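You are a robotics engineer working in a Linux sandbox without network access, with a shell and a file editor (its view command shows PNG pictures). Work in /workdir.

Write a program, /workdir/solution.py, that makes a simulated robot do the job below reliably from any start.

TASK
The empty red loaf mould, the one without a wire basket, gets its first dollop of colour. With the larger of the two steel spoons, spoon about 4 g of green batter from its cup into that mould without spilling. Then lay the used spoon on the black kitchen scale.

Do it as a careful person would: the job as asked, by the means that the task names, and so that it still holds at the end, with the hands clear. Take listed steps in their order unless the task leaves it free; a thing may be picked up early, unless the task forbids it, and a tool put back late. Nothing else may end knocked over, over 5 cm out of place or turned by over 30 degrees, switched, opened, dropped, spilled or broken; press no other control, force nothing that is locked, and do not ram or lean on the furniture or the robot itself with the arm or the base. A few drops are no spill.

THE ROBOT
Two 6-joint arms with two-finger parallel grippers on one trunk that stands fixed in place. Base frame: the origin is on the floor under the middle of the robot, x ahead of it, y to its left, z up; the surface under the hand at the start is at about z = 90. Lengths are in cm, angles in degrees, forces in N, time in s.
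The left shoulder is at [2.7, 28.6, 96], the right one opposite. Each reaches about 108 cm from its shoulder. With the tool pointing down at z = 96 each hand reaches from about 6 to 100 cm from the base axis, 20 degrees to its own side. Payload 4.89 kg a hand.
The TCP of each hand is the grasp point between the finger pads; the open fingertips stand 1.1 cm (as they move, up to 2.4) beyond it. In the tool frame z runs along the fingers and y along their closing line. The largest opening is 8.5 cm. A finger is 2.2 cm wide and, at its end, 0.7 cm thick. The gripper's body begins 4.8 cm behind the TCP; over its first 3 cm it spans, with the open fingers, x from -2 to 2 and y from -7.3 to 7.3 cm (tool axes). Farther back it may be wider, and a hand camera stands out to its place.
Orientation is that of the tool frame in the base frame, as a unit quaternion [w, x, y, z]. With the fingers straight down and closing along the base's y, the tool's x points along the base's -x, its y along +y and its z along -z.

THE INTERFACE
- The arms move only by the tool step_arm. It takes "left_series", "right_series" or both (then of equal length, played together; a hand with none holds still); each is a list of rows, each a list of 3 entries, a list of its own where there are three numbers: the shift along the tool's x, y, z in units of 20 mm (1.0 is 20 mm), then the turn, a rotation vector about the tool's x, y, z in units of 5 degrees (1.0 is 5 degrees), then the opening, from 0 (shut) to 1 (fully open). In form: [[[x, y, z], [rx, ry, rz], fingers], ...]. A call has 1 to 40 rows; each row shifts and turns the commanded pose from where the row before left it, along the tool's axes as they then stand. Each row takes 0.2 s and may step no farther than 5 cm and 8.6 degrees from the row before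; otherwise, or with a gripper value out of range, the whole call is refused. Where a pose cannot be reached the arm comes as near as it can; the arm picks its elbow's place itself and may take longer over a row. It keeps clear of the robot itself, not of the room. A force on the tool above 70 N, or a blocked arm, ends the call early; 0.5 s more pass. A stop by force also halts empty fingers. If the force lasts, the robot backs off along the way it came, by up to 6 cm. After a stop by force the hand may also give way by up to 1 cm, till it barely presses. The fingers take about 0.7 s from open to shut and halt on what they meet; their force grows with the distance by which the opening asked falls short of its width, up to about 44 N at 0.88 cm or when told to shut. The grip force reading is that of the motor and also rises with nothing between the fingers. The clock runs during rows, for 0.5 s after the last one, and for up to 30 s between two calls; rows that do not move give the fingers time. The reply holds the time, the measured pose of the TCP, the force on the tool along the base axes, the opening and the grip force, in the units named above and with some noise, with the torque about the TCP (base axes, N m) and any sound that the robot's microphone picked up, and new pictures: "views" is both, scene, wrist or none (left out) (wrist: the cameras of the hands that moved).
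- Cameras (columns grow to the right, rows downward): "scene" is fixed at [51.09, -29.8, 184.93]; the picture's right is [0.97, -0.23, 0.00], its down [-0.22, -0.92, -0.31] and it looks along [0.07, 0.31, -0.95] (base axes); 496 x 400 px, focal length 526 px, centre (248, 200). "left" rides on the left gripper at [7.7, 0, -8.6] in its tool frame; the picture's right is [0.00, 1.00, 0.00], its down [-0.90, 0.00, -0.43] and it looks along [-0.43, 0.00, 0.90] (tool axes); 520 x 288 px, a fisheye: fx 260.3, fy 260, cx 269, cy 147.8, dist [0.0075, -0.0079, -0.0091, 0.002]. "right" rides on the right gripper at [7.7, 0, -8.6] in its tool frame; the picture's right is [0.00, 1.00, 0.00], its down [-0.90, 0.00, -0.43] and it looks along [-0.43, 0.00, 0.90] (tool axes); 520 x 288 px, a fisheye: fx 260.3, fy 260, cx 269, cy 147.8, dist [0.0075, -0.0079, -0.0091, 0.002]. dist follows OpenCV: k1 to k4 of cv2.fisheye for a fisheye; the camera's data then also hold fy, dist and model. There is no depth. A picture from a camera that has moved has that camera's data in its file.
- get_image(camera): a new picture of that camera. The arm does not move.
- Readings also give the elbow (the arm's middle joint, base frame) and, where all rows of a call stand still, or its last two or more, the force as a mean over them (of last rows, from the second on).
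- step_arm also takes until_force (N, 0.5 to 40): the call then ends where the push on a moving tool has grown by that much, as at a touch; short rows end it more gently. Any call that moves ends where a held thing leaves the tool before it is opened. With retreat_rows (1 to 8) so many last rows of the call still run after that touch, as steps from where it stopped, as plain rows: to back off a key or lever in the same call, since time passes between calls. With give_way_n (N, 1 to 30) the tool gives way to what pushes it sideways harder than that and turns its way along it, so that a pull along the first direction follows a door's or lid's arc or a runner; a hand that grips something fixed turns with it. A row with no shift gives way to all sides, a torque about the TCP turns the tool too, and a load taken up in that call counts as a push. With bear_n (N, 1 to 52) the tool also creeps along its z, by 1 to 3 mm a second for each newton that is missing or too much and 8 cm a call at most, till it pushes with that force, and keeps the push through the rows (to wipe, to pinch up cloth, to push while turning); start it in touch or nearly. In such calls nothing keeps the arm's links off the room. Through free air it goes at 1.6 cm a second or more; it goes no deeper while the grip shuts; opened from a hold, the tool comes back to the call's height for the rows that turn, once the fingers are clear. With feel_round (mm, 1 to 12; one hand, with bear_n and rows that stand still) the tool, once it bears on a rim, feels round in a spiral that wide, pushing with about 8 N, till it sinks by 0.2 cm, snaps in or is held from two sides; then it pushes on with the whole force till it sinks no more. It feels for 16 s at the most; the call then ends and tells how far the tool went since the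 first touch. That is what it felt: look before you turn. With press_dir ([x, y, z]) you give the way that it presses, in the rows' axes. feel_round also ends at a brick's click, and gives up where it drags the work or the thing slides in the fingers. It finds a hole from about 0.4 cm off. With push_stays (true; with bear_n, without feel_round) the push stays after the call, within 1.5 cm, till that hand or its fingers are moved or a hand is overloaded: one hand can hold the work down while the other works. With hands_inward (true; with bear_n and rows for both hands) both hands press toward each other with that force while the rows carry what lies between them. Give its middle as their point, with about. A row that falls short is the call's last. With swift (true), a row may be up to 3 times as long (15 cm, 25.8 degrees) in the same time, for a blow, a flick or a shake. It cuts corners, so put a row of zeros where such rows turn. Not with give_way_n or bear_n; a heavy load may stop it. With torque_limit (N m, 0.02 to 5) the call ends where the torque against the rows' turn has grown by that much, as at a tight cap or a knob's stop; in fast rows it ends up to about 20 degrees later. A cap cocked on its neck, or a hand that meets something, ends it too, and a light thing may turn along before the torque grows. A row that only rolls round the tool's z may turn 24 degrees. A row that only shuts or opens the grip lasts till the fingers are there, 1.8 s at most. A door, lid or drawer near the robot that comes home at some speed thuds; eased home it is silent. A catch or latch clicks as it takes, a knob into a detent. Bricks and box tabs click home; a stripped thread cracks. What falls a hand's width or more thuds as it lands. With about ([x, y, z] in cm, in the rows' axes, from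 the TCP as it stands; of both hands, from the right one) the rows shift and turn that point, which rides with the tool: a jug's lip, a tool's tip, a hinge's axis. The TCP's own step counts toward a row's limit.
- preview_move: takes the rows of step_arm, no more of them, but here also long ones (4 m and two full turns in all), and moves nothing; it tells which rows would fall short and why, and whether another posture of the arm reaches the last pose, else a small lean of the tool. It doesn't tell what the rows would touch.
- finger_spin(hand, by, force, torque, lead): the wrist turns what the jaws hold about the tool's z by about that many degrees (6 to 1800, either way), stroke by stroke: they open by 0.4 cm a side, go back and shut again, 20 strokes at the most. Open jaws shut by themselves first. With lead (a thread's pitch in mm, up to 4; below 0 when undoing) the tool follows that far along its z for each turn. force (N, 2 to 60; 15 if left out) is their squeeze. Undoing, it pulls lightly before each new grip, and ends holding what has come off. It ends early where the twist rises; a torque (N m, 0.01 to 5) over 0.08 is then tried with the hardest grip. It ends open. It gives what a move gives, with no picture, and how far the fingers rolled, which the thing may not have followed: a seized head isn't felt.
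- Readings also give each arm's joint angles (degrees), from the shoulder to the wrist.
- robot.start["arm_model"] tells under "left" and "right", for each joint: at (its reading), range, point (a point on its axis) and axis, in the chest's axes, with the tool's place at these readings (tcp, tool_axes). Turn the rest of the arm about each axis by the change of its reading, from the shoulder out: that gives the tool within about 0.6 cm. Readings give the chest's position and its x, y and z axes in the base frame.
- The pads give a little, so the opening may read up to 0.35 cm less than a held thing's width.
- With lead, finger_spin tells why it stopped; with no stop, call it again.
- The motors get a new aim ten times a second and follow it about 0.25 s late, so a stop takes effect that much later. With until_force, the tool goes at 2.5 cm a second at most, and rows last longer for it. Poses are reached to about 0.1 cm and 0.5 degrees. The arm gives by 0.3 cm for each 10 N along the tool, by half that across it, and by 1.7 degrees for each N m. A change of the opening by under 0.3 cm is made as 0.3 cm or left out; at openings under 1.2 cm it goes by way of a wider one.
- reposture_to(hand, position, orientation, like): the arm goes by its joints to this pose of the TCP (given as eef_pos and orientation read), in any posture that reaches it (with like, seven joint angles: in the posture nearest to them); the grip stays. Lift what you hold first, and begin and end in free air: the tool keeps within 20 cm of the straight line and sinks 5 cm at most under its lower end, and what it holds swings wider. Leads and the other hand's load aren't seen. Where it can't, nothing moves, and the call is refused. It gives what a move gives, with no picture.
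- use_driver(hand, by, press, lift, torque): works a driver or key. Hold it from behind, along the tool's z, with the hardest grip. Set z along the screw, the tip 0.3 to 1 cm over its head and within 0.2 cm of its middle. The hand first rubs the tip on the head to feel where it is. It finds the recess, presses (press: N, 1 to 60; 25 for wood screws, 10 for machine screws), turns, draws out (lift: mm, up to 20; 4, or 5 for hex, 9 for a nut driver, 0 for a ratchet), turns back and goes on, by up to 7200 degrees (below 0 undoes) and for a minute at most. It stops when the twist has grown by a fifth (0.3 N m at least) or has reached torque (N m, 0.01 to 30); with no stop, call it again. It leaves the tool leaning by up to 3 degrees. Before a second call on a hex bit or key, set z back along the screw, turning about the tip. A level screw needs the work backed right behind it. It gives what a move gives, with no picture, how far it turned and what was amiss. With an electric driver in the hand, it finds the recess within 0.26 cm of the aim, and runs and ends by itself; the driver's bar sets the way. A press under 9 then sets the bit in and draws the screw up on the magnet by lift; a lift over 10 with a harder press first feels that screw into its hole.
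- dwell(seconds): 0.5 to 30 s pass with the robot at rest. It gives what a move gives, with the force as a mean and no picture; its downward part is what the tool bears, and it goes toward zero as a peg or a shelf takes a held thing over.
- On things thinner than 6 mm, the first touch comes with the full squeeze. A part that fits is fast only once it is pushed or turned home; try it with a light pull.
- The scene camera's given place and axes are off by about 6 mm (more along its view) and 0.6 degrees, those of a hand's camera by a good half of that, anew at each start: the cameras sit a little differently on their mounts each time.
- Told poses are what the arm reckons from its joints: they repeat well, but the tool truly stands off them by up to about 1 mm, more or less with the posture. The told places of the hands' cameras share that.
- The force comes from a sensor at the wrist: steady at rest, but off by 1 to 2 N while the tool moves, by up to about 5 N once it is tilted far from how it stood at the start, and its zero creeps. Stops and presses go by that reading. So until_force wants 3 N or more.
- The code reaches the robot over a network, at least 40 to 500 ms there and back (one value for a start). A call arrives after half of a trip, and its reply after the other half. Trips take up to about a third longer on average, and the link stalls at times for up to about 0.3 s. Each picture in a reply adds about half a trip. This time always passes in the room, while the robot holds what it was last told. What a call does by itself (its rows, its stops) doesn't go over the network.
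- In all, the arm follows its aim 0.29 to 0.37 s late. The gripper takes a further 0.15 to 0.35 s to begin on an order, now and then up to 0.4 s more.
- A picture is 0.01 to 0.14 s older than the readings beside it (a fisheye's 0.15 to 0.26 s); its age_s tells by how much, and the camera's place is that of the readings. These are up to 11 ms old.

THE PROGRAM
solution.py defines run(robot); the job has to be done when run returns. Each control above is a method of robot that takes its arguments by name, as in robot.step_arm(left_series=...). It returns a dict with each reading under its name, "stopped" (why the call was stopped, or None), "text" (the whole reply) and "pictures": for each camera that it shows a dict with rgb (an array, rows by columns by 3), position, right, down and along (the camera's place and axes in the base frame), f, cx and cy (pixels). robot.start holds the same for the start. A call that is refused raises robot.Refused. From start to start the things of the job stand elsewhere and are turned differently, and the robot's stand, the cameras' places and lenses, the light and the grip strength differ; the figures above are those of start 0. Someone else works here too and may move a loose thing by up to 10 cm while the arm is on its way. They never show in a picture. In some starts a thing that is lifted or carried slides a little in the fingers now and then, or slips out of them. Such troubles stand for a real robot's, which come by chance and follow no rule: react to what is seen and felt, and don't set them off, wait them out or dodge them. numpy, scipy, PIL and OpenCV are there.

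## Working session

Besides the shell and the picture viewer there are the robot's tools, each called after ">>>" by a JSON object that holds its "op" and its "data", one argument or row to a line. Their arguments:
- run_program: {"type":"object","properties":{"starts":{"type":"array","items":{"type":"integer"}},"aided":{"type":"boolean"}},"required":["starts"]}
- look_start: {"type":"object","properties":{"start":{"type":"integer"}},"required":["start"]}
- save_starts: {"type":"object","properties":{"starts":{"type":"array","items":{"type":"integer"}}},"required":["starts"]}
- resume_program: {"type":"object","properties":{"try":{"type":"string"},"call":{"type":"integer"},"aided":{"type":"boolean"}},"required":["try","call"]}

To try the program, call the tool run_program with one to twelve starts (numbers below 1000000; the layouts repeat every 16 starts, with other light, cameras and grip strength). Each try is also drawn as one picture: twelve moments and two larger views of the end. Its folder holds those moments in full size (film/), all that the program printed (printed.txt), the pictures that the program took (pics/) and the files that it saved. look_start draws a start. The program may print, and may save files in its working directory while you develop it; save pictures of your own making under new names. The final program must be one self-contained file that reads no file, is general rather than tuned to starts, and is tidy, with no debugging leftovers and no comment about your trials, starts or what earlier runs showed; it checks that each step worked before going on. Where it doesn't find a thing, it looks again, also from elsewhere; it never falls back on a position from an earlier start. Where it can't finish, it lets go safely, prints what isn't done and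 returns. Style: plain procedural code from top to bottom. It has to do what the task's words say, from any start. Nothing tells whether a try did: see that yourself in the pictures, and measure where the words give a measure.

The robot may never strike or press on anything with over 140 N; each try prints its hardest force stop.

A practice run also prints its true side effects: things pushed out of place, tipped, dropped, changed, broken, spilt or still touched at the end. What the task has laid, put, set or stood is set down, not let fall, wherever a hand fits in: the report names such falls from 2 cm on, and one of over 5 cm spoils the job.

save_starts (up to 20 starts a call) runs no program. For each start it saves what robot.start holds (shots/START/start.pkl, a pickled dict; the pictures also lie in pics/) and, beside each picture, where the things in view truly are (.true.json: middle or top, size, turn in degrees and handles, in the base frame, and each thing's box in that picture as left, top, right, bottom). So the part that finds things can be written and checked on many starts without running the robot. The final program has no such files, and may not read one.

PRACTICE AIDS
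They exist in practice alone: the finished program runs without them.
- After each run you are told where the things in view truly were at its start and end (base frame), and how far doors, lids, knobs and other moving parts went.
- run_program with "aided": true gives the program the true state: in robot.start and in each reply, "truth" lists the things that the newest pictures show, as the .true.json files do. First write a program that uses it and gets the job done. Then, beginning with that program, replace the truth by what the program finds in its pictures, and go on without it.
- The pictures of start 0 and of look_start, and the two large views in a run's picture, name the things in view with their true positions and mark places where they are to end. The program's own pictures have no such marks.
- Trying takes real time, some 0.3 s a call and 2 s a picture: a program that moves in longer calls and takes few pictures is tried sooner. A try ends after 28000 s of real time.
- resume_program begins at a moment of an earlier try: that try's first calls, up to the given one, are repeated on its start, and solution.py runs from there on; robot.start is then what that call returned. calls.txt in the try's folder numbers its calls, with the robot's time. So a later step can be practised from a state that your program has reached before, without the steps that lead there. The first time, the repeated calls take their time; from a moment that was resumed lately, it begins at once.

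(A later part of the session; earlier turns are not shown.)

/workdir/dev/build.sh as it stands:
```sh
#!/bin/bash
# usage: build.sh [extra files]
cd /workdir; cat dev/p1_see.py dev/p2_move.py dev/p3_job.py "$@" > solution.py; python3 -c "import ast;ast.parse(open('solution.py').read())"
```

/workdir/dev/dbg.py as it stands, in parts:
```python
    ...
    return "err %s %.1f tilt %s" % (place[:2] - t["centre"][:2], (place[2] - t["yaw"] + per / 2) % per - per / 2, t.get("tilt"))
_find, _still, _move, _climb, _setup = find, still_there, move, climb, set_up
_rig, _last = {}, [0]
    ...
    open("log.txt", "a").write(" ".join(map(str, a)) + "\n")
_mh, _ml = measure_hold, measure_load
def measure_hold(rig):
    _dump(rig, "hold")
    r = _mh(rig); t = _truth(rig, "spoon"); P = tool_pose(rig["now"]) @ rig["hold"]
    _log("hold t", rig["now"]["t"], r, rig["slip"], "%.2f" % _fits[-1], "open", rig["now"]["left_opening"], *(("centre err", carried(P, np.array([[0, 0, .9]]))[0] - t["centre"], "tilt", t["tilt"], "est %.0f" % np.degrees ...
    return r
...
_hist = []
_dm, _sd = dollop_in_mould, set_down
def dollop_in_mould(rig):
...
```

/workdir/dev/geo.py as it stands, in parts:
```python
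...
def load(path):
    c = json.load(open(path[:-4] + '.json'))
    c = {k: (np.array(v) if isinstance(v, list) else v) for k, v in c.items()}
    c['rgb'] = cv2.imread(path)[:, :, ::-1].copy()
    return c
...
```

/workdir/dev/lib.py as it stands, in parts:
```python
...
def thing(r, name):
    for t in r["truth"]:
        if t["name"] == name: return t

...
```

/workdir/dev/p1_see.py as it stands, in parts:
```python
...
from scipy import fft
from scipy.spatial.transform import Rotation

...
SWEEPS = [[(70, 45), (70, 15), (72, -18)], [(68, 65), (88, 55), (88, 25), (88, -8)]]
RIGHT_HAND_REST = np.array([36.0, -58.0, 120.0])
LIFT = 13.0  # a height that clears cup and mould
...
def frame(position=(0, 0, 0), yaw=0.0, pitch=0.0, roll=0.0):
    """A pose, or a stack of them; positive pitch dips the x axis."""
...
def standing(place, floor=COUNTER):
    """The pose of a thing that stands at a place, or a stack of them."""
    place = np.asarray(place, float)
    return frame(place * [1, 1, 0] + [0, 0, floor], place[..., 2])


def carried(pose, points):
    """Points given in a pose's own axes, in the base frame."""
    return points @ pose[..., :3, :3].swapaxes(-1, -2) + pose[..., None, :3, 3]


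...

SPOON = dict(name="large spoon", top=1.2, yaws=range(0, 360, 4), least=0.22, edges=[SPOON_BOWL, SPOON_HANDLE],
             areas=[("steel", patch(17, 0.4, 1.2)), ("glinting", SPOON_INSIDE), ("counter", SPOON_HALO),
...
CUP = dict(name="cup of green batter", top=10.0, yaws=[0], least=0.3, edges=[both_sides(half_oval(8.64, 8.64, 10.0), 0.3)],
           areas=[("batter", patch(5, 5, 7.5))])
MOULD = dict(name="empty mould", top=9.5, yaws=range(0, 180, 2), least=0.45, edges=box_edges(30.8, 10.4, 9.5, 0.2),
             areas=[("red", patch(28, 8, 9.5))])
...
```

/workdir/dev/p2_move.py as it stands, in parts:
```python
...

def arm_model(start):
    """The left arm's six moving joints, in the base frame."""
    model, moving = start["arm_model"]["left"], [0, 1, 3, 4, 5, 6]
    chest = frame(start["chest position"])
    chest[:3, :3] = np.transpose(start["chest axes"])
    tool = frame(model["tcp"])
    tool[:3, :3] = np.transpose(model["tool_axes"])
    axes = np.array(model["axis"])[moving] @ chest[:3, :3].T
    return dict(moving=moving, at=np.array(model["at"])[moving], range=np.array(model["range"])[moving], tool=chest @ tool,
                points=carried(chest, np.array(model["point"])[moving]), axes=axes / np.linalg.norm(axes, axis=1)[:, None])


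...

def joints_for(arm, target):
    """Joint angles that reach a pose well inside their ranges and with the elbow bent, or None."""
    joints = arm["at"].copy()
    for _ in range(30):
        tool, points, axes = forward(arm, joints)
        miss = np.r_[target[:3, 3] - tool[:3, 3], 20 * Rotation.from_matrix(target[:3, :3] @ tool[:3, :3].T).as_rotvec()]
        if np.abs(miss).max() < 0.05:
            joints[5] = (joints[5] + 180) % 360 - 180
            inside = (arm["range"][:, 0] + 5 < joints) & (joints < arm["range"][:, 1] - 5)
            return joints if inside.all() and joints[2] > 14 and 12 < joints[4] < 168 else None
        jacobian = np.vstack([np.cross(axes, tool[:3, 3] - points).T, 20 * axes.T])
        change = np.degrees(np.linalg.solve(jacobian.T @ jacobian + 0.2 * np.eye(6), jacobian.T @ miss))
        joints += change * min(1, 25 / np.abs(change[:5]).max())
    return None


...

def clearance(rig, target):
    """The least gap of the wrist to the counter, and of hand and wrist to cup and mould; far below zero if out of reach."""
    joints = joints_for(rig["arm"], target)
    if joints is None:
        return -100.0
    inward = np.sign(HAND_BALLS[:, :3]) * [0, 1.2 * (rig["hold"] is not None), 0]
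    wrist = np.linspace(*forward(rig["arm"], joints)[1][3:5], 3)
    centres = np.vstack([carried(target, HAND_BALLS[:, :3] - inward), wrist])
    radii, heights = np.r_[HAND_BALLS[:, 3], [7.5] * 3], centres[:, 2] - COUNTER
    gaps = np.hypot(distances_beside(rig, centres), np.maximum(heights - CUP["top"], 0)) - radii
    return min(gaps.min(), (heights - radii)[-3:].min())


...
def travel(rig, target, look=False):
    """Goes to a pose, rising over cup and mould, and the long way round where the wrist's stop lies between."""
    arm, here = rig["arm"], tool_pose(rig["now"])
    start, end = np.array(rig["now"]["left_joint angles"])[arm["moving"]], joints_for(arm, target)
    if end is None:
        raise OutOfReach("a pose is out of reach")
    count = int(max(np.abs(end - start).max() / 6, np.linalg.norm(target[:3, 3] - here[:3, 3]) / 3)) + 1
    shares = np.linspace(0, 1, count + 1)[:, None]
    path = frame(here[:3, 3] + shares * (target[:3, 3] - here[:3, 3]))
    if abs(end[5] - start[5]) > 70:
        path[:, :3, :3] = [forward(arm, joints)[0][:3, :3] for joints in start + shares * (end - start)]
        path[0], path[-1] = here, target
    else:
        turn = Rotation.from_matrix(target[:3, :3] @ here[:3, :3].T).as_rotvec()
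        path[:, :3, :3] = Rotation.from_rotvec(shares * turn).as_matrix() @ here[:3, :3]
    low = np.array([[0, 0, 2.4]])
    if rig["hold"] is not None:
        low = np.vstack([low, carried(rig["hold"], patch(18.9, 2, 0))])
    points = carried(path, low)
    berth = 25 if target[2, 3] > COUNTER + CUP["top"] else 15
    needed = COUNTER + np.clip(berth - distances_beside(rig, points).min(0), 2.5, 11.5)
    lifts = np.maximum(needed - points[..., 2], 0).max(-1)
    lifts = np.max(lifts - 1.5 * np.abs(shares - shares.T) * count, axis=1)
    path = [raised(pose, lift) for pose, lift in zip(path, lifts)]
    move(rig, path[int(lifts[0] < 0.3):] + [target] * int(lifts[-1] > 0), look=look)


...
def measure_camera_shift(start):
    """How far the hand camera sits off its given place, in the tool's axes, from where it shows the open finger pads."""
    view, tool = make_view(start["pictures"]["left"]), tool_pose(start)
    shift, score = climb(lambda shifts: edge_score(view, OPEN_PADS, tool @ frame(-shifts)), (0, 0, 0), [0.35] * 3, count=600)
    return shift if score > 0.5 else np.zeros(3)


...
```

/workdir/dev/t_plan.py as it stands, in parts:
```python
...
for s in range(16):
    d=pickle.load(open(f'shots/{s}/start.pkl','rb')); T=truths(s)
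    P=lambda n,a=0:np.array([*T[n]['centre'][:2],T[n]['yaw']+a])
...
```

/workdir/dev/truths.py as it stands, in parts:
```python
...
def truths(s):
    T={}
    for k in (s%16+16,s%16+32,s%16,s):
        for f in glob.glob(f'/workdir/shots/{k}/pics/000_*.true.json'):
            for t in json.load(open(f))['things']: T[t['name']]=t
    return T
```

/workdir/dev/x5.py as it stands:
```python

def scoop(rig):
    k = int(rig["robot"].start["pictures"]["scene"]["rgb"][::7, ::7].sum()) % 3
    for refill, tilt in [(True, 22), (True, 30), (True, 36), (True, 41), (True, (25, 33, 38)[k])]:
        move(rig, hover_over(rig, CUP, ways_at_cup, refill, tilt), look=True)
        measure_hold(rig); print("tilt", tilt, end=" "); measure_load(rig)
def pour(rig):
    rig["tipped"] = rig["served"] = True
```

>>> {"op": "run_program", "data": {
  "starts": [3,9,13,7,0,19,25,47],
  "aided": true
}}

```text
start 3: the program crashed; ended at 4 s after 2 calls; force stops 0; side effects: none; picture: runs/017_start3/film.png
truly, at the start (base frame, cm): spoon middle [79.5, 56.4, 90.9], turned -36.0 degrees; cup of green batter middle [72.0, 10.0, 95.0], turned 122.0 degrees; empty loaf mould middle [86.5, 8.5, 94.7], turned -83.0 degrees; kitchen scale pan top [76.8, -22.0, 91.8], turned -90.0 degrees; kitchen scale tare button middle [66.4, -27.5, 91.9], slid to -0.0 (shut 0.0, open 0.2); kitchen scale middle [75.0, -22.0, 90.9], turned -90.0 degrees; pink spatula spoon middle [91.2, 35.8, 90.4], turned -47.0 degrees
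truly, at the end (base frame, cm): spoon middle [79.5, 56.4, 90.9], turned -36.0 degrees; cup of green batter middle [72.0, 10.0, 95.0], turned 122.0 degrees; empty loaf mould middle [86.5, 8.5, 94.7], turned -83.0 degrees; kitchen scale pan top [76.8, -22.0, 91.8], turned -90.0 degrees; pink spatula spoon middle [91.2, 35.8, 90.4], turned -47.0 degrees
truly, parts that move: kitchen scale tare button slides from 0 (shut) to 2 (open) mm: -0 at the start, -0 to -0 on the way, -0 at the end
Traceback (most recent call last):
  File "solution.py", line 833, in run
    work(rig)
    ~~~~^^^^^
  File "solution.py", line 800, in work
    locate(rig, thing)
    ~~~~~~^^^^^^^^^^^^
  File "solution.py", line 483, in locate
    travel(rig, viewpoint(rig, thing, spot), look=True)
    ~~~~~~^^^^^^^^^^^^^^^^^^^^^^^^^^^^^^^^^^^^^^^^^^^^^
  File "solution.py", line 407, in travel
    needed = COUNTER + np.clip(berth - distances_beside(rig, points).min(0), 2.5, 11.5)
                                       ~~~~~~~~~~~~~~~~^^^^^^^^^^^^^
  File "solution.py", line 328, in distances_beside
    cup, mould = (carried(np.linalg.inv(standing(rig["places"][thing["name"]])), points)[..., :2] for thing in (CUP, MOULD))
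    ^^^^^^^^^^
  File "solution.py", line 328, in <genexpr>
    cup, mould = (carried(np.linalg.inv(standing(rig["places"][thing["name"]])), points)[..., :2] for thing in (CUP, MOULD))
                                                 ~~~~~~~~~~~~~^^^^^^^^^^^^^^^
KeyError: 'cup of green batter'

start 9: the program crashed; ended at 4 s after 2 calls; force stops 0; side effects: none; picture: runs/017_start9/film.png
truly, at the start (base frame, cm): spoon middle [69.1, 53.1, 90.9], turned -42.0 degrees; cup of green batter middle [60.9, -0.4, 95.0], turned 20.0 degrees; empty loaf mould middle [80.0, 5.0, 94.7], turned -90.0 degrees; kitchen scale pan top [71.8, -27.0, 91.8], turned -90.0 degrees; pink spatula spoon middle [86.2, 30.8, 90.4], turned -47.0 degrees; kitchen scale tare button middle [61.4, -32.5, 91.9], slid to -0.0 (shut 0.0, open 0.2); kitchen scale middle [70.0, -27.0, 90.9], turned -90.0 degrees
truly, at the end (base frame, cm): spoon middle [69.1, 53.1, 90.9], turned -42.0 degrees; cup of green batter middle [60.9, -0.4, 95.0], turned 20.0 degrees; empty loaf mould middle [80.0, 5.0, 94.7], turned -90.0 degrees; kitchen scale pan top [71.8, -27.0, 91.8], turned -90.0 degrees; pink spatula spoon middle [86.2, 30.8, 90.4], turned -47.0 degrees
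truly, parts that move: kitchen scale tare button slides from 0 (shut) to 2 (open) mm: -0 at the start, -0 to -0 on the way, -0 at the end
Traceback (most recent call last):
  File "solution.py", line 833, in run
    work(rig)
    ~~~~^^^^^
  File "solution.py", line 800, in work
    locate(rig, thing)
    ~~~~~~^^^^^^^^^^^^
  File "solution.py", line 483, in locate
    travel(rig, viewpoint(rig, thing, spot), look=True)
    ~~~~~~^^^^^^^^^^^^^^^^^^^^^^^^^^^^^^^^^^^^^^^^^^^^^
  File "solution.py", line 407, in travel
    needed = COUNTER + np.clip(berth - distances_beside(rig, points).min(0), 2.5, 11.5)
                                       ~~~~~~~~~~~~~~~~^^^^^^^^^^^^^
  File "solution.py", line 328, in distances_beside
    cup, mould = (carried(np.linalg.inv(standing(rig["places"][thing["name"]])), points)[..., :2] for thing in (CUP, MOULD))
    ^^^^^^^^^^
  File "solution.py", line 328, in <genexpr>
    cup, mould = (carried(np.linalg.inv(standing(rig["places"][thing["name"]])), points)[..., :2] for thing in (CUP, MOULD))
                                                 ~~~~~~~~~~~~~^^^^^^^^^^^^^^^
KeyError: 'cup of green batter'

start 13: the program crashed; ended at 4 s after 2 calls; force stops 0; side effects: none; picture: runs/017_start13/film.png
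truly, at the start (base frame, cm): spoon middle [72.0, 46.1, 90.9], turned -38.0 degrees; cup of green batter middle [66.1, 12.1, 95.0], turned -167.0 degrees; empty loaf mould middle [90.0, 10.0, 94.7], turned -90.0 degrees; kitchen scale pan top [81.8, -22.0, 91.8], turned -90.0 degrees; kitchen scale tare button middle [71.4, -27.5, 91.9], slid to -0.0 (shut 0.0, open 0.2); kitchen scale middle [80.0, -22.0, 90.9], turned -90.0 degrees
truly, at the end (base frame, cm): spoon middle [72.0, 46.1, 90.9], turned -38.0 degrees; cup of green batter middle [66.1, 12.1, 95.0], turned -167.0 degrees; empty loaf mould middle [90.0, 10.0, 94.7], turned -90.0 degrees; kitchen scale pan top [81.8, -22.0, 91.8], turned -90.0 degrees
truly, parts that move: kitchen scale tare button slides from 0 (shut) to 2 (open) mm: -0 at the start, -0 to -0 on the way, -0 at the end
Traceback (most recent call last):
  File "solution.py", line 833, in run
    work(rig)
    ~~~~^^^^^
  File "solution.py", line 800, in work
    locate(rig, thing)
    ~~~~~~^^^^^^^^^^^^
  File "solution.py", line 483, in locate
    travel(rig, viewpoint(rig, thing, spot), look=True)
    ~~~~~~^^^^^^^^^^^^^^^^^^^^^^^^^^^^^^^^^^^^^^^^^^^^^
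  File "solution.py", line 407, in travel
    needed = COUNTER + np.clip(berth - distances_beside(rig, points).min(0), 2.5, 11.5)
                                       ~~~~~~~~~~~~~~~~^^^^^^^^^^^^^
  File "solution.py", line 328, in distances_beside
    cup, mould = (carried(np.linalg.inv(standing(rig["places"][thing["name"]])), points)[..., :2] for thing in (CUP, MOULD))
    ^^^^^^^^^^
  File "solution.py", line 328, in <genexpr>
    cup, mould = (carried(np.linalg.inv(standing(rig["places"][thing["name"]])), points)[..., :2] for thing in (CUP, MOULD))
                                                 ~~~~~~~~~~~~~^^^^^^^^^^^^^^^
KeyError: 'cup of green batter'

start 7: the program crashed; ended at 3 s after 2 calls; force stops 0; side effects: none; picture: runs/017_start7/film.png
truly, at the start (base frame, cm): spoon middle [90.7, 48.2, 90.9], turned 31.0 degrees; cup of green batter middle [69.3, -9.2, 95.0], turned 135.0 degrees; empty loaf mould middle [85.0, 5.0, 94.7], turned -90.0 degrees; kitchen scale pan top [76.8, -27.0, 91.8], turned -90.0 degrees; kitchen scale tare button middle [66.4, -32.5, 91.9], slid to -0.0 (shut 0.0, open 0.2); kitchen scale middle [75.0, -27.0, 90.9], turned -90.0 degrees
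truly, at the end (base frame, cm): spoon middle [90.7, 48.2, 90.9], turned 31.0 degrees; cup of green batter middle [69.3, -9.2, 95.0], turned 135.0 degrees; empty loaf mould middle [85.0, 5.0, 94.7], turned -90.0 degrees; kitchen scale pan top [76.8, -27.0, 91.8], turned -90.0 degrees
truly, parts that move: kitchen scale tare button slides from 0 (shut) to 2 (open) mm: -0 at the start, -0 to -0 on the way, -0 at the end
Traceback (most recent call last):
  File "solution.py", line 833, in run
    work(rig)
    ~~~~^^^^^
  File "solution.py", line 800, in work
    locate(rig, thing)
    ~~~~~~^^^^^^^^^^^^
  File "solution.py", line 483, in locate
    travel(rig, viewpoint(rig, thing, spot), look=True)
    ~~~~~~^^^^^^^^^^^^^^^^^^^^^^^^^^^^^^^^^^^^^^^^^^^^^
  File "solution.py", line 407, in travel
    needed = COUNTER + np.clip(berth - distances_beside(rig, points).min(0), 2.5, 11.5)
                                       ~~~~~~~~~~~~~~~~^^^^^^^^^^^^^
  File "solution.py", line 328, in distances_beside
    cup, mould = (carried(np.linalg.inv(standing(rig["places"][thing["name"]])), points)[..., :2] for thing in (CUP, MOULD))
    ^^^^^^^^^^
  File "solution.py", line 328, in <genexpr>
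    cup, mould = (carried(np.linalg.inv(standing(rig["places"][thing["name"]])), points)[..., :2] for thing in (CUP, MOULD))
                                                 ~~~~~~~~~~~~~^^^^^^^^^^^^^^^
KeyError: 'cup of green batter'

start 0: the program crashed; ended at 3 s after 2 calls; force stops 0; side effects: none; picture: runs/017_start0/film.png
truly, at the start (base frame, cm): spoon middle [58.9, 10.6, 90.9], turned 74.0 degrees; cup of green batter middle [60.5, -10.1, 95.0], turned 85.0 degrees; empty loaf mould middle [78.4, -0.5, 94.7], turned -98.0 degrees; kitchen scale pan top [71.8, -27.0, 91.8], turned -90.0 degrees; kitchen scale tare button middle [61.4, -32.5, 91.9], slid to -0.0 (shut 0.0, open 0.2); kitchen scale middle [70.0, -27.0, 90.9], turned -90.0 degrees; empty mixing cup middle [87.0, -52.5, 95.0], turned -90.0 degrees; swirl stick middle [93.0, -42.5, 90.3], turned 1.0 degrees; teal spatula spoon middle [93.0, -37.5, 90.4], turned 6.0 degrees; pink spatula spoon middle [86.2, 30.8, 90.4], turned -47.0 degrees; soap trimming middle [70.2, -73.2, 90.4], turned -65.0 degrees
truly, at the end (base frame, cm): spoon middle [58.9, 10.6, 90.9], turned 74.0 degrees; cup of green batter middle [60.5, -10.1, 95.0], turned 85.0 degrees; empty loaf mould middle [78.4, -0.5, 94.7], turned -98.0 degrees; kitchen scale pan top [71.8, -27.0, 91.8], turned -90.0 degrees; pink spatula spoon middle [86.2, 30.8, 90.4], turned -47.0 degrees
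truly, parts that move: kitchen scale tare button slides from 0 (shut) to 2 (open) mm: -0 at the start, -0 to -0 on the way, -0 at the end
Traceback (most recent call last):
  File "solution.py", line 833, in run
    work(rig)
    ~~~~^^^^^
  File "solution.py", line 800, in work
    locate(rig, thing)
    ~~~~~~^^^^^^^^^^^^
  File "solution.py", line 483, in locate
    travel(rig, viewpoint(rig, thing, spot), look=True)
    ~~~~~~^^^^^^^^^^^^^^^^^^^^^^^^^^^^^^^^^^^^^^^^^^^^^
  File "solution.py", line 407, in travel
    needed = COUNTER + np.clip(berth - distances_beside(rig, points).min(0), 2.5, 11.5)
                                       ~~~~~~~~~~~~~~~~^^^^^^^^^^^^^
  File "solution.py", line 328, in distances_beside
    cup, mould = (carried(np.linalg.inv(standing(rig["places"][thing["name"]])), points)[..., :2] for thing in (CUP, MOULD))
    ^^^^^^^^^^
  File "solution.py", line 328, in <genexpr>
    cup, mould = (carried(np.linalg.inv(standing(rig["places"][thing["name"]])), points)[..., :2] for thing in (CUP, MOULD))
                                                 ~~~~~~~~~~~~~^^^^^^^^^^^^^^^
KeyError: 'cup of green batter'

start 19: the program crashed; ended at 4 s after 2 calls; force stops 0; side effects: none; picture: runs/017_start19/film.png
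truly, at the start (base frame, cm): spoon middle [79.5, 56.4, 90.9], turned -36.0 degrees; cup of green batter middle [72.0, 10.0, 95.0], turned 122.0 degrees; empty loaf mould middle [86.5, 8.5, 94.7], turned -83.0 degrees; kitchen scale pan top [76.8, -22.0, 91.8], turned -90.0 degrees; kitchen scale tare button middle [66.4, -27.5, 91.9], slid to -0.0 (shut 0.0, open 0.2); kitchen scale middle [75.0, -22.0, 90.9], turned -90.0 degrees
truly, at the end (base frame, cm): spoon middle [79.5, 56.4, 90.9], turned -36.0 degrees; cup of green batter middle [72.0, 10.0, 95.0], turned 122.0 degrees; empty loaf mould middle [86.5, 8.5, 94.7], turned -83.0 degrees; kitchen scale pan top [76.8, -22.0, 91.8], turned -90.0 degrees
truly, parts that move: kitchen scale tare button slides from 0 (shut) to 2 (open) mm: -0 at the start, -0 to -0 on the way, -0 at the end
Traceback (most recent call last):
  File "solution.py", line 833, in run
    work(rig)
    ~~~~^^^^^
  File "solution.py", line 800, in work
    locate(rig, thing)
    ~~~~~~^^^^^^^^^^^^
  File "solution.py", line 483, in locate
    travel(rig, viewpoint(rig, thing, spot), look=True)
    ~~~~~~^^^^^^^^^^^^^^^^^^^^^^^^^^^^^^^^^^^^^^^^^^^^^
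  File "solution.py", line 407, in travel
    needed = COUNTER + np.clip(berth - distances_beside(rig, points).min(0), 2.5, 11.5)
                                       ~~~~~~~~~~~~~~~~^^^^^^^^^^^^^
  File "solution.py", line 328, in distances_beside
    cup, mould = (carried(np.linalg.inv(standing(rig["places"][thing["name"]])), points)[..., :2] for thing in (CUP, MOULD))
    ^^^^^^^^^^
  File "solution.py", line 328, in <genexpr>
    cup, mould = (carried(np.linalg.inv(standing(rig["places"][thing["name"]])), points)[..., :2] for thing in (CUP, MOULD))
                                                 ~~~~~~~~~~~~~^^^^^^^^^^^^^^^
KeyError: 'cup of green batter'

start 25: the program crashed; ended at 4 s after 2 calls; force stops 0; side effects: none; picture: runs/017_start25/film.png
truly, at the start (base frame, cm): spoon middle [69.1, 53.1, 90.9], turned -42.0 degrees; cup of green batter middle [60.9, -0.4, 95.0], turned 20.0 degrees; empty loaf mould middle [80.0, 5.0, 94.7], turned -90.0 degrees; kitchen scale pan top [71.8, -27.0, 91.8], turned -90.0 degrees; kitchen scale tare button middle [61.4, -32.5, 91.9], slid to -0.0 (shut 0.0, open 0.2); kitchen scale middle [70.0, -27.0, 90.9], turned -90.0 degrees; pink spatula spoon middle [86.2, 30.8, 90.4], turned -47.0 degrees
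truly, at the end (base frame, cm): spoon middle [69.1, 53.1, 90.9], turned -42.0 degrees; cup of green batter middle [60.9, -0.4, 95.0], turned 20.0 degrees; empty loaf mould middle [80.0, 5.0, 94.7], turned -90.0 degrees; kitchen scale pan top [71.8, -27.0, 91.8], turned -90.0 degrees; pink spatula spoon middle [86.2, 30.8, 90.4], turned -47.0 degrees
truly, parts that move: kitchen scale tare button slides from 0 (shut) to 2 (open) mm: -0 at the start, -0 to -0 on the way, -0 at the end
Traceback (most recent call last):
  File "solution.py", line 833, in run
    work(rig)
    ~~~~^^^^^
  File "solution.py", line 800, in work
    locate(rig, thing)
    ~~~~~~^^^^^^^^^^^^
  File "solution.py", line 483, in locate
    travel(rig, viewpoint(rig, thing, spot), look=True)
    ~~~~~~^^^^^^^^^^^^^^^^^^^^^^^^^^^^^^^^^^^^^^^^^^^^^
  File "solution.py", line 407, in travel
    needed = COUNTER + np.clip(berth - distances_beside(rig, points).min(0), 2.5, 11.5)
                                       ~~~~~~~~~~~~~~~~^^^^^^^^^^^^^
  File "solution.py", line 328, in distances_beside
    cup, mould = (carried(np.linalg.inv(standing(rig["places"][thing["name"]])), points)[..., :2] for thing in (CUP, MOULD))
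    ^^^^^^^^^^
  File "solution.py", line 328, in <genexpr>
    cup, mould = (carried(np.linalg.inv(standing(rig["places"][thing["name"]])), points)[..., :2] for thing in (CUP, MOULD))
                                                 ~~~~~~~~~~~~~^^^^^^^^^^^^^^^
KeyError: 'cup of green batter'

start 47: the program crashed; ended at 4 s after 2 calls; force stops 0; side effects: none; picture: runs/017_start47/film.png
truly, at the start (base frame, cm): spoon middle [65.5, 34.7, 90.9], turned 40.0 degrees; cup of green batter middle [65.3, -4.5, 95.0], turned 3.0 degrees; empty loaf mould middle [84.8, -2.6, 94.7], turned 103.0 degrees; kitchen scale pan top [76.8, -32.0, 91.8], turned -90.0 degrees; kitchen scale tare button middle [66.4, -37.5, 91.9], slid to -0.0 (shut 0.0, open 0.2); kitchen scale middle [75.0, -32.0, 90.9], turned -90.0 degrees
truly, at the end (base frame, cm): spoon middle [65.5, 34.7, 90.9], turned 40.0 degrees; cup of green batter middle [65.3, -4.5, 95.0], turned 3.0 degrees; empty loaf mould middle [84.8, -2.6, 94.7], turned 103.0 degrees; kitchen scale pan top [76.8, -32.0, 91.8], turned -90.0 degrees
truly, parts that move: kitchen scale tare button slides from 0 (shut) to 2 (open) mm: -0 at the start, -0 to -0 on the way, -0 at the end
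Traceback (most recent call last):
  File "solution.py", line 833, in run
    work(rig)
    ~~~~^^^^^
  File "solution.py", line 800, in work
    locate(rig, thing)
    ~~~~~~^^^^^^^^^^^^
  File "solution.py", line 483, in locate
    travel(rig, viewpoint(rig, thing, spot), look=True)
    ~~~~~~^^^^^^^^^^^^^^^^^^^^^^^^^^^^^^^^^^^^^^^^^^^^^
  File "solution.py", line 407, in travel
    needed = COUNTER + np.clip(berth - distances_beside(rig, points).min(0), 2.5, 11.5)
                                       ~~~~~~~~~~~~~~~~^^^^^^^^^^^^^
  File "solution.py", line 328, in distances_beside
    cup, mould = (carried(np.linalg.inv(standing(rig["places"][thing["name"]])), points)[..., :2] for thing in (CUP, MOULD))
    ^^^^^^^^^^
  File "solution.py", line 328, in <genexpr>
    cup, mould = (carried(np.linalg.inv(standing(rig["places"][thing["name"]])), points)[..., :2] for thing in (CUP, MOULD))
                                                 ~~~~~~~~~~~~~^^^^^^^^^^^^^^^
KeyError: 'cup of green batter'
```

```bash
cd /workdir; python3 - <<'E'
p='dev/p2_move.py'; s=open(p).read()
a='''    cup, mould = (carried(np.linalg.inv(standing(rig["places"][thing["name"]])), points)[..., :2] for thing in (CUP, MOULD))
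'''
assert a in s
s=s.replace(a,'''    poses = [standing(rig["places"].get(thing["name"], NOT_YET_SEEN)) for thing in (CUP, MOULD)]
    cup, mould = (carried(np.linalg.inv(pose), points)[..., :2] for pose in poses)
''')
open(p,'w').write(s)
p='dev/p1_see.py'; s=open(p).read()
s=s.replace("RIGHT_HAND_REST = ","NOT_YET_SEEN = (-1000, 0, 0)\nRIGHT_HAND_REST = ",1)
open(p,'w').write(s)
E
cat > dev/mock.py <<'E'
"""kinematic mock: python3 dev/mock.py starts... ; runs solution.py with the seeing replaced by truth"""
import sys, pickle, os
sys.path.insert(0,'/workdir/dev'); from truths import truths
os.chdir('/workdir'); src=open(os.environ.get('SRC','solution.py')).read()
def one(s, slip=0.0, seed=0):
    G={}; exec(src,G); np=G['np']; Rot=G['Rotation']; frame=G['frame']; carried=G['carried']
    d=pickle.load(open(f'shots/{s}/start.pkl','rb')); T=truths(s); g=np.random.default_rng(seed)
    P=lambda n,a=0:np.array([*T[n]['centre'][:2],T[n]['yaw']+a],float)
    true={'cup of green batter':P('cup of green batter'),'empty mould':P('empty loaf mould'),'kitchen scale':P('kitchen scale',90),'large spoon':P('spoon')}
    arm=G['arm_model'](d); S=dict(tool=G['tool_pose'](d),open=8.5,held=None,t=0,calls=0,worst=(99,0),spoon=G['standing'](true['large spoon']),unreach=0)
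    class R:
        start=d
        class Refused(Exception): pass
        def reply(self,stopped=None):
            j=G['joints_for'](arm,S['tool'])
            if j is None: S['unreach']+=1
            else: S['j']=np.insert(j,2,0)
            q=np.roll(Rot.from_matrix(S['tool'][:3,:3]).as_quat(),1); pic=dict(d['pictures']['left']); Rm=S['tool'][:3,:3]
            pic.update(position=carried(S['tool'],np.array([[7.7,0,-8.6]]))[0],right=Rm@[0,1,0],down=Rm@[-.9,0,-.43],along=Rm@[-.43,0,.9])
            return dict(d,t=round(S['t'],1),left_eef_pos=S['tool'][:3,3].tolist(),left_orientation=q.tolist(),left_opening=S['open'],stopped=stopped,pictures=dict(left=pic,scene=d['pictures']['scene']),**{'left_joint angles':list(S.get('j',d['left_joint angles']))})
        def get_image(self,camera): return d
        def dwell(self,seconds): return self.reply()
        def step_arm(self,left_series=None,right_series=None,until_force=None,views=None):
            S['calls']+=1; S['t']+=.7; assert 1<=len(left_series)<=40
            for sh,tu,f in left_series:
                assert np.linalg.norm(sh)*2<=5 and np.linalg.norm(tu)*5<=8.6 and 0<=f<=1
                m=frame(np.array(sh)*2); m[:3,:3]=Rot.from_rotvec(np.array(tu)*5,degrees=True).as_matrix(); S['tool']=S['tool']@m; S['t']+=.2
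                tips=carried(S['tool'],np.array([[x,0,2.4] for x in (-1.1,1.1)]))
                if f>0:
                    if S['held'] is not None: sp=S['tool']@S['held']; true['large spoon']=np.array([*sp[:2,3],np.degrees(np.arctan2(sp[1,0],sp[0,0]))]); S['spoon']=sp
                    S['held']=None; S['open']=f*8.5
                elif S['open']>1.2: S['held']=np.linalg.inv(S['tool'])@S['spoon']; S['open']=.64
                rig=dict(arm=arm,places=true,hold=S['held']); c=G['clearance'](rig,S['tool'])
                if c<S['worst'][0]: S['worst']=(round(c,1),round(S['t']))
                if S['held'] is not None and g.random()<slip and (G['distances_beside'](rig,tips).min()>15):
                    sp=S['tool']@S['held']; true['large spoon']=np.array([*sp[:2,3],np.degrees(np.arctan2(sp[1,0],sp[0,0]))])+g.normal(size=3)*[2,2,15]; S['spoon']=G['standing'](true['large spoon']); S['held']=None; S['open']=0; return self.reply('left')
                floor=91.8 if np.linalg.norm(tips[0,:2]-true['kitchen scale'][:2])<11 else 90
                if until_force and tips[:,2].min()<floor+.05: return self.reply('touch')
            return self.reply()
    def wrap(name,f):
        old=G[name]
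        def new(*a,**k):
            if s==STARTS[0] and name not in S: S[name]=1; old(*a,**k)
            return f(*a,**k)
        G[name]=new
    def find(view,thing,centre,reach,floor=90):
        p=true[thing['name']]; return [(p.copy(),.6 if (np.abs(p[:2]-centre[:2])<reach).all() else .05)]+[(p+9,.01)]*2
    loads=iter([6,2.5,4.1]+[0]*99)
    wrap('find',find); wrap('still_there',lambda *a:True); wrap('measure_hold',lambda *a:True); wrap('measure_load',lambda *a:next(loads)); wrap('dollop_in_mould',lambda *a:True)
    out=[]; G['print']=lambda *a,**k:out.append(' '.join(map(str,a))[:45]); os.chdir('/tmp'); G['run'](R()); os.chdir('/workdir')
    print(s,'t %.0f'%S['t'],'calls',S['calls'],'worst',S['worst'],'unreach',S['unreach'],'end',(true['large spoon']-true['kitchen scale']).round(1),[o for o in out if not o.startswith('The ')], out[-1][:10])
STARTS=[int(a) for a in sys.argv[1:]]
for s in STARTS: one(s,float(os.environ.get('SLIP',0)),s)
E
dev/build.sh; cp solution.py /tmp/base.py; time python3 dev/mock.py 0 1 2 3 4 5 6 7 8 9 10 11 12 13 14 15;  dev/build.sh dev/dbg.py dev/x5.py; python3 dev/mock.py 3
```

```text
0 t 118 calls 39 worst (np.float64(0.7), 114) unreach 0 end [  0.8   1.2 -50. ] [] The batter
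1 t 114 calls 37 worst (np.float64(0.4), 90) unreach 0 end [  1.3   1.4 -70. ] [] The batter
2 t 119 calls 37 worst (np.float64(0.9), 86) unreach 0 end [  1.    1.3 -60. ] [] The batter
3 t 86 calls 26 worst (np.float64(0.5), 82) unreach 0 end [ -1.1   3.4 -50. ] [] The batter
4 t 121 calls 37 worst (np.float64(0.4), 116) unreach 0 end [  0.8   2.8 -70. ] [] The batter
5 t 126 calls 39 worst (np.float64(0.9), 93) unreach 0 end [  0.8   1.1 -50. ] [] The batter
6 t 117 calls 37 worst (np.float64(0.3), 94) unreach 0 end [  0.8   1.1 -50. ] [] The batter
7 t 134 calls 39 worst (np.float64(0.8), 129) unreach 0 end [ -0.1   2.3 -50. ] [] The batter
8 t 120 calls 37 worst (np.float64(0.9), 86) unreach 0 end [  0.8   1.2 -50. ] [] The batter
9 t 89 calls 26 worst (np.float64(0.4), 72) unreach 0 end [  0.8   1.2 -50. ] [] The batter
10 t 119 calls 37 worst (np.float64(0.9), 115) unreach 0 end [  0.8   1.2 -50. ] [] The batter
11 t 120 calls 38 worst (np.float64(0.9), 87) unreach 0 end [  0.8   1.1 -50. ] [] The batter
12 t 125 calls 39 worst (np.float64(0.9), 91) unreach 0 end [  0.8   1.1 -50. ] [] The batter
13 t 88 calls 26 worst (np.float64(0.9), 54) unreach 0 end [  1.3   1.4 -70. ] [] The batter
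14 t 122 calls 37 worst (np.float64(0.4), 118) unreach 0 end [  0.8   2.8 -70. ] [] The batter
15 t 125 calls 39 worst (-100.0, 123) unreach 1 end [  0.8   1.2 -50. ] [] The batter
3 t 97 calls 28 worst (np.float64(0.5), 93) unreach 0 end [ -1.1   3.4 -50. ] ['tilt 22', 'load 0.00', 'tilt 30', 'tilt 36', 'tilt 41', 'tilt 33'] The batter
real	0m46.534s
user	0m44.939s
sys	0m1.919s
```

>>> {"op": "run_program", "data": {
  "starts": [3,9,13,7,0,19,25,47],
  "aided": true
}}

```text
start 3: the program ran to its end; ended at 136 s after 40 calls; force stops 0; side effects: none; picture: runs/018_start3/film.png
truly, at the start (base frame, cm): spoon middle [79.5, 56.4, 90.9], turned -36.0 degrees; cup of green batter middle [72.0, 10.0, 95.0], turned 122.0 degrees; empty loaf mould middle [86.5, 8.5, 94.7], turned -83.0 degrees; kitchen scale pan top [76.8, -22.0, 91.8], turned -90.0 degrees; kitchen scale tare button middle [66.4, -27.5, 91.9], slid to -0.0 (shut 0.0, open 0.2); kitchen scale middle [75.0, -22.0, 90.9], turned -90.0 degrees; pink spatula spoon middle [91.2, 35.8, 90.4], turned -47.0 degrees
truly, at the end (base frame, cm): spoon middle [76.1, -20.8, 92.7], turned -50.0 degrees; cup of green batter middle [72.1, 9.9, 95.0], turned 122.0 degrees; empty loaf mould middle [86.5, 8.5, 94.7], turned -83.0 degrees; kitchen scale pan top [76.8, -22.0, 91.8], turned -90.0 degrees; kitchen scale middle [75.0, -22.0, 90.9], turned -90.0 degrees; kitchen scale tare button middle [66.4, -27.5, 91.9], slid to -0.0 (shut 0.0, open 0.2); wire basket middle [106.4, 10.2, 95.7], turned -79.0 degrees; rainbow soap loaf middle [106.5, 10.0, 95.2]; lid middle [65.0, -90.5, 110.6], turned -110.0 degrees; loaf mould middle [106.5, 10.0, 95.3], turned -79.0 degrees
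truly, parts that move: kitchen scale tare button slides from 0 (shut) to 2 (open) mm: -0 at the start, -0 to -0 on the way, -0 at the end; top left drawer unit drawer slides from 0 (shut) to 475 (open) mm: 0 at the start, 0 to 0 on the way, 0 at the end; dial turns from 0 (shut) to 355 (open) degrees: 0 at the start, 0 to 0 on the way, 0 at the end; second left drawer unit drawer slides from 0 (shut) to 475 (open) mm: 0 at the start, 0 to 0 on the way, 0 at the end
Setback: the spoon is no longer where it was seen
tilt 22 load 0.98; tilt 30 load 0.00; tilt 36 load 0.00; tilt 41 load 0.00; tilt 25 load 0.00; The batter is in the mould and the spoon lies on the scale.

start 9: the program ran to its end; ended at 121 s after 33 calls; force stops 0; side effects: none; picture: runs/018_start9/film.png
truly, at the start (base frame, cm): spoon middle [69.1, 53.1, 90.9], turned -42.0 degrees; cup of green batter middle [60.9, -0.4, 95.0], turned 20.0 degrees; empty loaf mould middle [80.0, 5.0, 94.7], turned -90.0 degrees; kitchen scale pan top [71.8, -27.0, 91.8], turned -90.0 degrees; pink spatula spoon middle [86.2, 30.8, 90.4], turned -47.0 degrees; kitchen scale tare button middle [61.4, -32.5, 91.9], slid to -0.0 (shut 0.0, open 0.2); kitchen scale middle [70.0, -27.0, 90.9], turned -90.0 degrees
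truly, at the end (base frame, cm): spoon middle [71.2, -25.3, 92.7], turned -72.0 degrees; cup of green batter middle [60.9, -0.4, 95.0], turned 20.0 degrees; empty loaf mould middle [80.0, 5.0, 94.7], turned -90.0 degrees; kitchen scale pan top [71.8, -27.0, 91.8], turned -90.0 degrees; kitchen scale middle [70.0, -27.0, 90.9], turned -90.0 degrees; kitchen scale tare button middle [61.4, -32.5, 91.9], slid to -0.0 (shut 0.0, open 0.2); wire basket middle [101.4, 5.2, 95.7], turned -79.0 degrees; rainbow soap loaf middle [101.5, 4.9, 95.2]; loaf mould middle [101.5, 5.0, 95.3], turned -79.0 degrees; teal spatula spoon middle [93.0, -37.5, 90.4], turned 6.0 degrees
truly, parts that move: kitchen scale tare button slides from 0 (shut) to 2 (open) mm: -0 at the start, -0 to -0 on the way, -0 at the end; top left drawer unit drawer slides from 0 (shut) to 475 (open) mm: 0 at the start, 0 to 0 on the way, 0 at the end; dial turns from 0 (shut) to 355 (open) degrees: 0 at the start, 0 to 0 on the way, 0 at the end; second left drawer unit drawer slides from 0 (shut) to 475 (open) mm: 0 at the start, 0 to 0 on the way, 0 at the end
tilt 22 load 0.00; tilt 30 load 0.00; tilt 36 load 0.00; tilt 41 load 0.89; tilt 25 load 0.00; The batter is in the mould and the spoon lies on the scale.

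start 13: the program ran to its end; ended at 121 s after 33 calls; force stops 0; side effects: none; picture: runs/018_start13/film.png
truly, at the start (base frame, cm): spoon middle [72.0, 46.1, 90.9], turned -38.0 degrees; cup of green batter middle [66.1, 12.1, 95.0], turned -167.0 degrees; empty loaf mould middle [90.0, 10.0, 94.7], turned -90.0 degrees; kitchen scale pan top [81.8, -22.0, 91.8], turned -90.0 degrees; kitchen scale tare button middle [71.4, -27.5, 91.9], slid to -0.0 (shut 0.0, open 0.2); kitchen scale middle [80.0, -22.0, 90.9], turned -90.0 degrees
truly, at the end (base frame, cm): spoon middle [81.1, -20.3, 92.7], turned -59.0 degrees; cup of green batter middle [66.2, 12.1, 95.0], turned -167.0 degrees; empty loaf mould middle [90.0, 10.0, 94.7], turned -90.0 degrees; kitchen scale pan top [81.8, -22.0, 91.8], turned -90.0 degrees; kitchen scale middle [80.0, -22.0, 90.9], turned -90.0 degrees; kitchen scale tare button middle [71.4, -27.5, 91.9], slid to -0.0 (shut 0.0, open 0.2); wire basket middle [111.4, 10.2, 95.7], turned -79.0 degrees; rainbow soap loaf middle [111.5, 10.0, 95.2]
truly, parts that move: kitchen scale tare button slides from 0 (shut) to 2 (open) mm: -0 at the start, -0 to -0 on the way, -0 at the end; top left drawer unit drawer slides from 0 (shut) to 475 (open) mm: 0 at the start, 0 to 0 on the way, 0 at the end
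tilt 22 load 0.00; tilt 30 load 0.00; tilt 36 load 0.00; tilt 41 load 2.29; tilt 25 load 0.00; The batter is in the mould and the spoon lies on the scale.

start 7: the program ran to its end; ended at 171 s after 53 calls; force stops 0; side effects: none; picture: runs/018_start7/film.png
truly, at the start (base frame, cm): spoon middle [90.7, 48.2, 90.9], turned 31.0 degrees; cup of green batter middle [69.3, -9.2, 95.0], turned 135.0 degrees; empty loaf mould middle [85.0, 5.0, 94.7], turned -90.0 degrees; kitchen scale pan top [76.8, -27.0, 91.8], turned -90.0 degrees; kitchen scale tare button middle [66.4, -32.5, 91.9], slid to -0.0 (shut 0.0, open 0.2); kitchen scale middle [75.0, -27.0, 90.9], turned -90.0 degrees
truly, at the end (base frame, cm): spoon middle [76.2, -25.1, 92.7], turned -70.0 degrees; cup of green batter middle [69.3, -9.2, 95.0], turned 135.0 degrees; empty loaf mould middle [85.0, 5.0, 94.7], turned -90.0 degrees; kitchen scale pan top [76.8, -27.0, 91.8], turned -90.0 degrees; kitchen scale middle [75.0, -27.0, 90.9], turned -90.0 degrees; kitchen scale tare button middle [66.4, -32.5, 91.9], slid to -0.0 (shut 0.0, open 0.2); wire basket middle [106.4, 5.2, 95.7], turned -79.0 degrees; rainbow soap loaf middle [106.5, 4.9, 95.2]; loaf mould middle [106.5, 5.0, 95.3], turned -79.0 degrees
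truly, parts that move: kitchen scale tare button slides from 0 (shut) to 2 (open) mm: -0 at the start, -0 to -0 on the way, -0 at the end; top left drawer unit drawer slides from 0 (shut) to 475 (open) mm: 0 at the start, 0 to 0 on the way, 0 at the end; dial turns from 0 (shut) to 355 (open) degrees: 0 at the start, 0 to 0 on the way, 0 at the end; castor oil pump slides from 0 (shut) to 22 (open) mm: -0 at the start, -0 to -0 on the way, -0 at the end
Setback: the spoon is no longer where it was seen
tilt 22 load 1.95; tilt 30 load 0.00; Giving up: the arm has no room to work with the spoon
Not done: spooning the batter into the mould.

start 0: the program ran to its end; ended at 172 s after 51 calls; force stops 0; side effects: none; picture: runs/018_start0/film.png
truly, at the start (base frame, cm): spoon middle [58.9, 10.6, 90.9], turned 74.0 degrees; cup of green batter middle [60.5, -10.1, 95.0], turned 85.0 degrees; empty loaf mould middle [78.4, -0.5, 94.7], turned -98.0 degrees; kitchen scale pan top [71.8, -27.0, 91.8], turned -90.0 degrees; kitchen scale tare button middle [61.4, -32.5, 91.9], slid to -0.0 (shut 0.0, open 0.2); kitchen scale middle [70.0, -27.0, 90.9], turned -90.0 degrees; empty mixing cup middle [87.0, -52.5, 95.0], turned -90.0 degrees; swirl stick middle [93.0, -42.5, 90.3], turned 1.0 degrees; teal spatula spoon middle [93.0, -37.5, 90.4], turned 6.0 degrees; pink spatula spoon middle [86.2, 30.8, 90.4], turned -47.0 degrees; soap trimming middle [70.2, -73.2, 90.4], turned -65.0 degrees
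truly, at the end (base frame, cm): spoon middle [68.3, -22.0, 92.5], turned -52.0 degrees; cup of green batter middle [60.5, -10.2, 95.0], turned 85.0 degrees; empty loaf mould middle [78.4, -0.5, 94.7], turned -98.0 degrees; kitchen scale pan top [71.8, -27.0, 91.8], turned -90.0 degrees; kitchen scale middle [70.0, -27.0, 90.9], turned -90.0 degrees; kitchen scale tare button middle [61.4, -32.5, 91.9], slid to -0.0 (shut 0.0, open 0.2); wire basket middle [101.4, 5.2, 95.7], turned -79.0 degrees; rainbow soap loaf middle [101.5, 4.9, 95.2]; loaf mould middle [101.5, 5.0, 95.3], turned -79.0 degrees; teal spatula spoon middle [93.0, -37.5, 90.4], turned 6.0 degrees
truly, parts that move: kitchen scale tare button slides from 0 (shut) to 2 (open) mm: -0 at the start, -0 to -0 on the way, -0 at the end; trigger of the thermometer slides from 0 (shut) to 5 (open) mm: -0 at the start, -0 to -0 on the way, -0 at the end
tilt 22 load 0.00; tilt 30 load 0.00; tilt 36 load 1.21; tilt 41 load 0.00; tilt 38 load 0.00; The batter is in the mould and the spoon lies on the scale.

start 19: the program ran to its end; ended at 133 s after 37 calls; force stops 0; side effects: none; picture: runs/018_start19/film.png
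truly, at the start (base frame, cm): spoon middle [79.5, 56.4, 90.9], turned -36.0 degrees; cup of green batter middle [72.0, 10.0, 95.0], turned 122.0 degrees; empty loaf mould middle [86.5, 8.5, 94.7], turned -83.0 degrees; kitchen scale pan top [76.8, -22.0, 91.8], turned -90.0 degrees; kitchen scale tare button middle [66.4, -27.5, 91.9], slid to -0.0 (shut 0.0, open 0.2); kitchen scale middle [75.0, -22.0, 90.9], turned -90.0 degrees
truly, at the end (base frame, cm): spoon middle [76.2, -20.6, 92.7], turned -69.0 degrees; cup of green batter middle [72.0, 10.0, 95.0], turned 122.0 degrees; empty loaf mould middle [86.5, 8.5, 94.7], turned -83.0 degrees; kitchen scale pan top [76.8, -22.0, 91.8], turned -90.0 degrees; kitchen scale middle [75.0, -22.0, 90.9], turned -90.0 degrees; kitchen scale tare button middle [66.4, -27.5, 91.9], slid to -0.0 (shut 0.0, open 0.2); wire basket middle [106.4, 10.2, 95.7], turned -79.0 degrees; rainbow soap loaf middle [106.5, 10.0, 95.2]
truly, parts that move: kitchen scale tare button slides from 0 (shut) to 2 (open) mm: -0 at the start, -0 to -0 on the way, -0 at the end; top left drawer unit drawer slides from 0 (shut) to 475 (open) mm: 0 at the start, 0 to 0 on the way, 0 at the end; dial turns from 0 (shut) to 355 (open) degrees: 0 at the start, 0 to 0 on the way, 0 at the end; second left drawer unit drawer slides from 0 (shut) to 475 (open) mm: 0 at the start, 0 to 0 on the way, 0 at the end
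tilt 22 load 0.00; tilt 30 load 0.00; tilt 36 load 0.00; tilt 41 load 2.04; tilt 38 load 0.00; The batter is in the mould and the spoon lies on the scale.

start 25: the program ran to its end; ended at 129 s after 34 calls; force stops 0; side effects: none; picture: runs/018_start25/film.png
truly, at the start (base frame, cm): spoon middle [69.1, 53.1, 90.9], turned -42.0 degrees; cup of green batter middle [60.9, -0.4, 95.0], turned 20.0 degrees; empty loaf mould middle [80.0, 5.0, 94.7], turned -90.0 degrees; kitchen scale pan top [71.8, -27.0, 91.8], turned -90.0 degrees; kitchen scale tare button middle [61.4, -32.5, 91.9], slid to -0.0 (shut 0.0, open 0.2); kitchen scale middle [70.0, -27.0, 90.9], turned -90.0 degrees; pink spatula spoon middle [86.2, 30.8, 90.4], turned -47.0 degrees
truly, at the end (base frame, cm): spoon middle [71.4, -25.5, 92.7], turned -51.0 degrees; cup of green batter middle [60.9, -0.4, 95.0], turned 20.0 degrees; empty loaf mould middle [80.0, 5.0, 94.7], turned -90.0 degrees; kitchen scale pan top [71.8, -27.0, 91.8], turned -90.0 degrees; kitchen scale middle [70.0, -27.0, 90.9], turned -90.0 degrees; kitchen scale tare button middle [61.4, -32.5, 91.9], slid to -0.0 (shut 0.0, open 0.2); wire basket middle [101.4, 5.2, 95.7], turned -79.0 degrees; rainbow soap loaf middle [101.5, 5.0, 95.2]; loaf mould middle [101.5, 5.0, 95.3], turned -79.0 degrees; teal spatula spoon middle [93.0, -37.5, 90.4], turned 6.0 degrees
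truly, parts that move: kitchen scale tare button slides from 0 (shut) to 2 (open) mm: -0 at the start, -0 to -0 on the way, -0 at the end; top left drawer unit drawer slides from 0 (shut) to 475 (open) mm: 0 at the start, 0 to 0 on the way, 0 at the end; dial turns from 0 (shut) to 355 (open) degrees: 0 at the start, 0 to 0 on the way, 0 at the end; second left drawer unit drawer slides from 0 (shut) to 475 (open) mm: 0 at the start, 0 to 0 on the way, 0 at the end
tilt 22 load 0.91; tilt 30 load 0.00; tilt 36 load 0.00; tilt 41 load 1.71; tilt 38 load 0.00; The batter is in the mould and the spoon lies on the scale.

start 47: the program ran to its end; ended at 203 s after 65 calls; force stops 0; side effects: none; picture: runs/018_start47/film.png
truly, at the start (base frame, cm): spoon middle [65.5, 34.7, 90.9], turned 40.0 degrees; cup of green batter middle [65.3, -4.5, 95.0], turned 3.0 degrees; empty loaf mould middle [84.8, -2.6, 94.7], turned 103.0 degrees; kitchen scale pan top [76.8, -32.0, 91.8], turned -90.0 degrees; kitchen scale tare button middle [66.4, -37.5, 91.9], slid to -0.0 (shut 0.0, open 0.2); kitchen scale middle [75.0, -32.0, 90.9], turned -90.0 degrees
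truly, at the end (base frame, cm): spoon middle [75.9, -30.7, 92.7], turned -42.0 degrees; cup of green batter middle [65.3, -4.5, 95.0], turned 3.0 degrees; empty loaf mould middle [84.8, -2.6, 94.7], turned 103.0 degrees; kitchen scale pan top [76.8, -32.0, 91.8], turned -90.0 degrees; kitchen scale middle [75.0, -32.0, 90.9], turned -90.0 degrees; kitchen scale tare button middle [66.4, -37.5, 91.9], slid to -0.0 (shut 0.0, open 0.2); wire basket middle [106.4, 0.2, 95.7], turned -79.0 degrees; rainbow soap loaf middle [106.5, -0.1, 95.2]; loaf mould middle [106.5, 0.0, 95.3], turned -79.0 degrees; teal spatula spoon middle [98.0, -42.5, 90.4], turned 6.0 degrees
truly, parts that move: kitchen scale tare button slides from 0 (shut) to 2 (open) mm: -0 at the start, -0 to -0 on the way, -0 at the end
Setback: the spoon is no longer where it was seen
tilt 22 load 0.00; tilt 30 load 0.00; tilt 36 load 0.00; tilt 41 load 1.49; tilt 33 load 0.00; Setback: the hand fell short of its aim
Setback: the hand fell short of its aim
Setback: the hand fell short of its aim
The batter is in the mould and the spoon lies on the scale.
```

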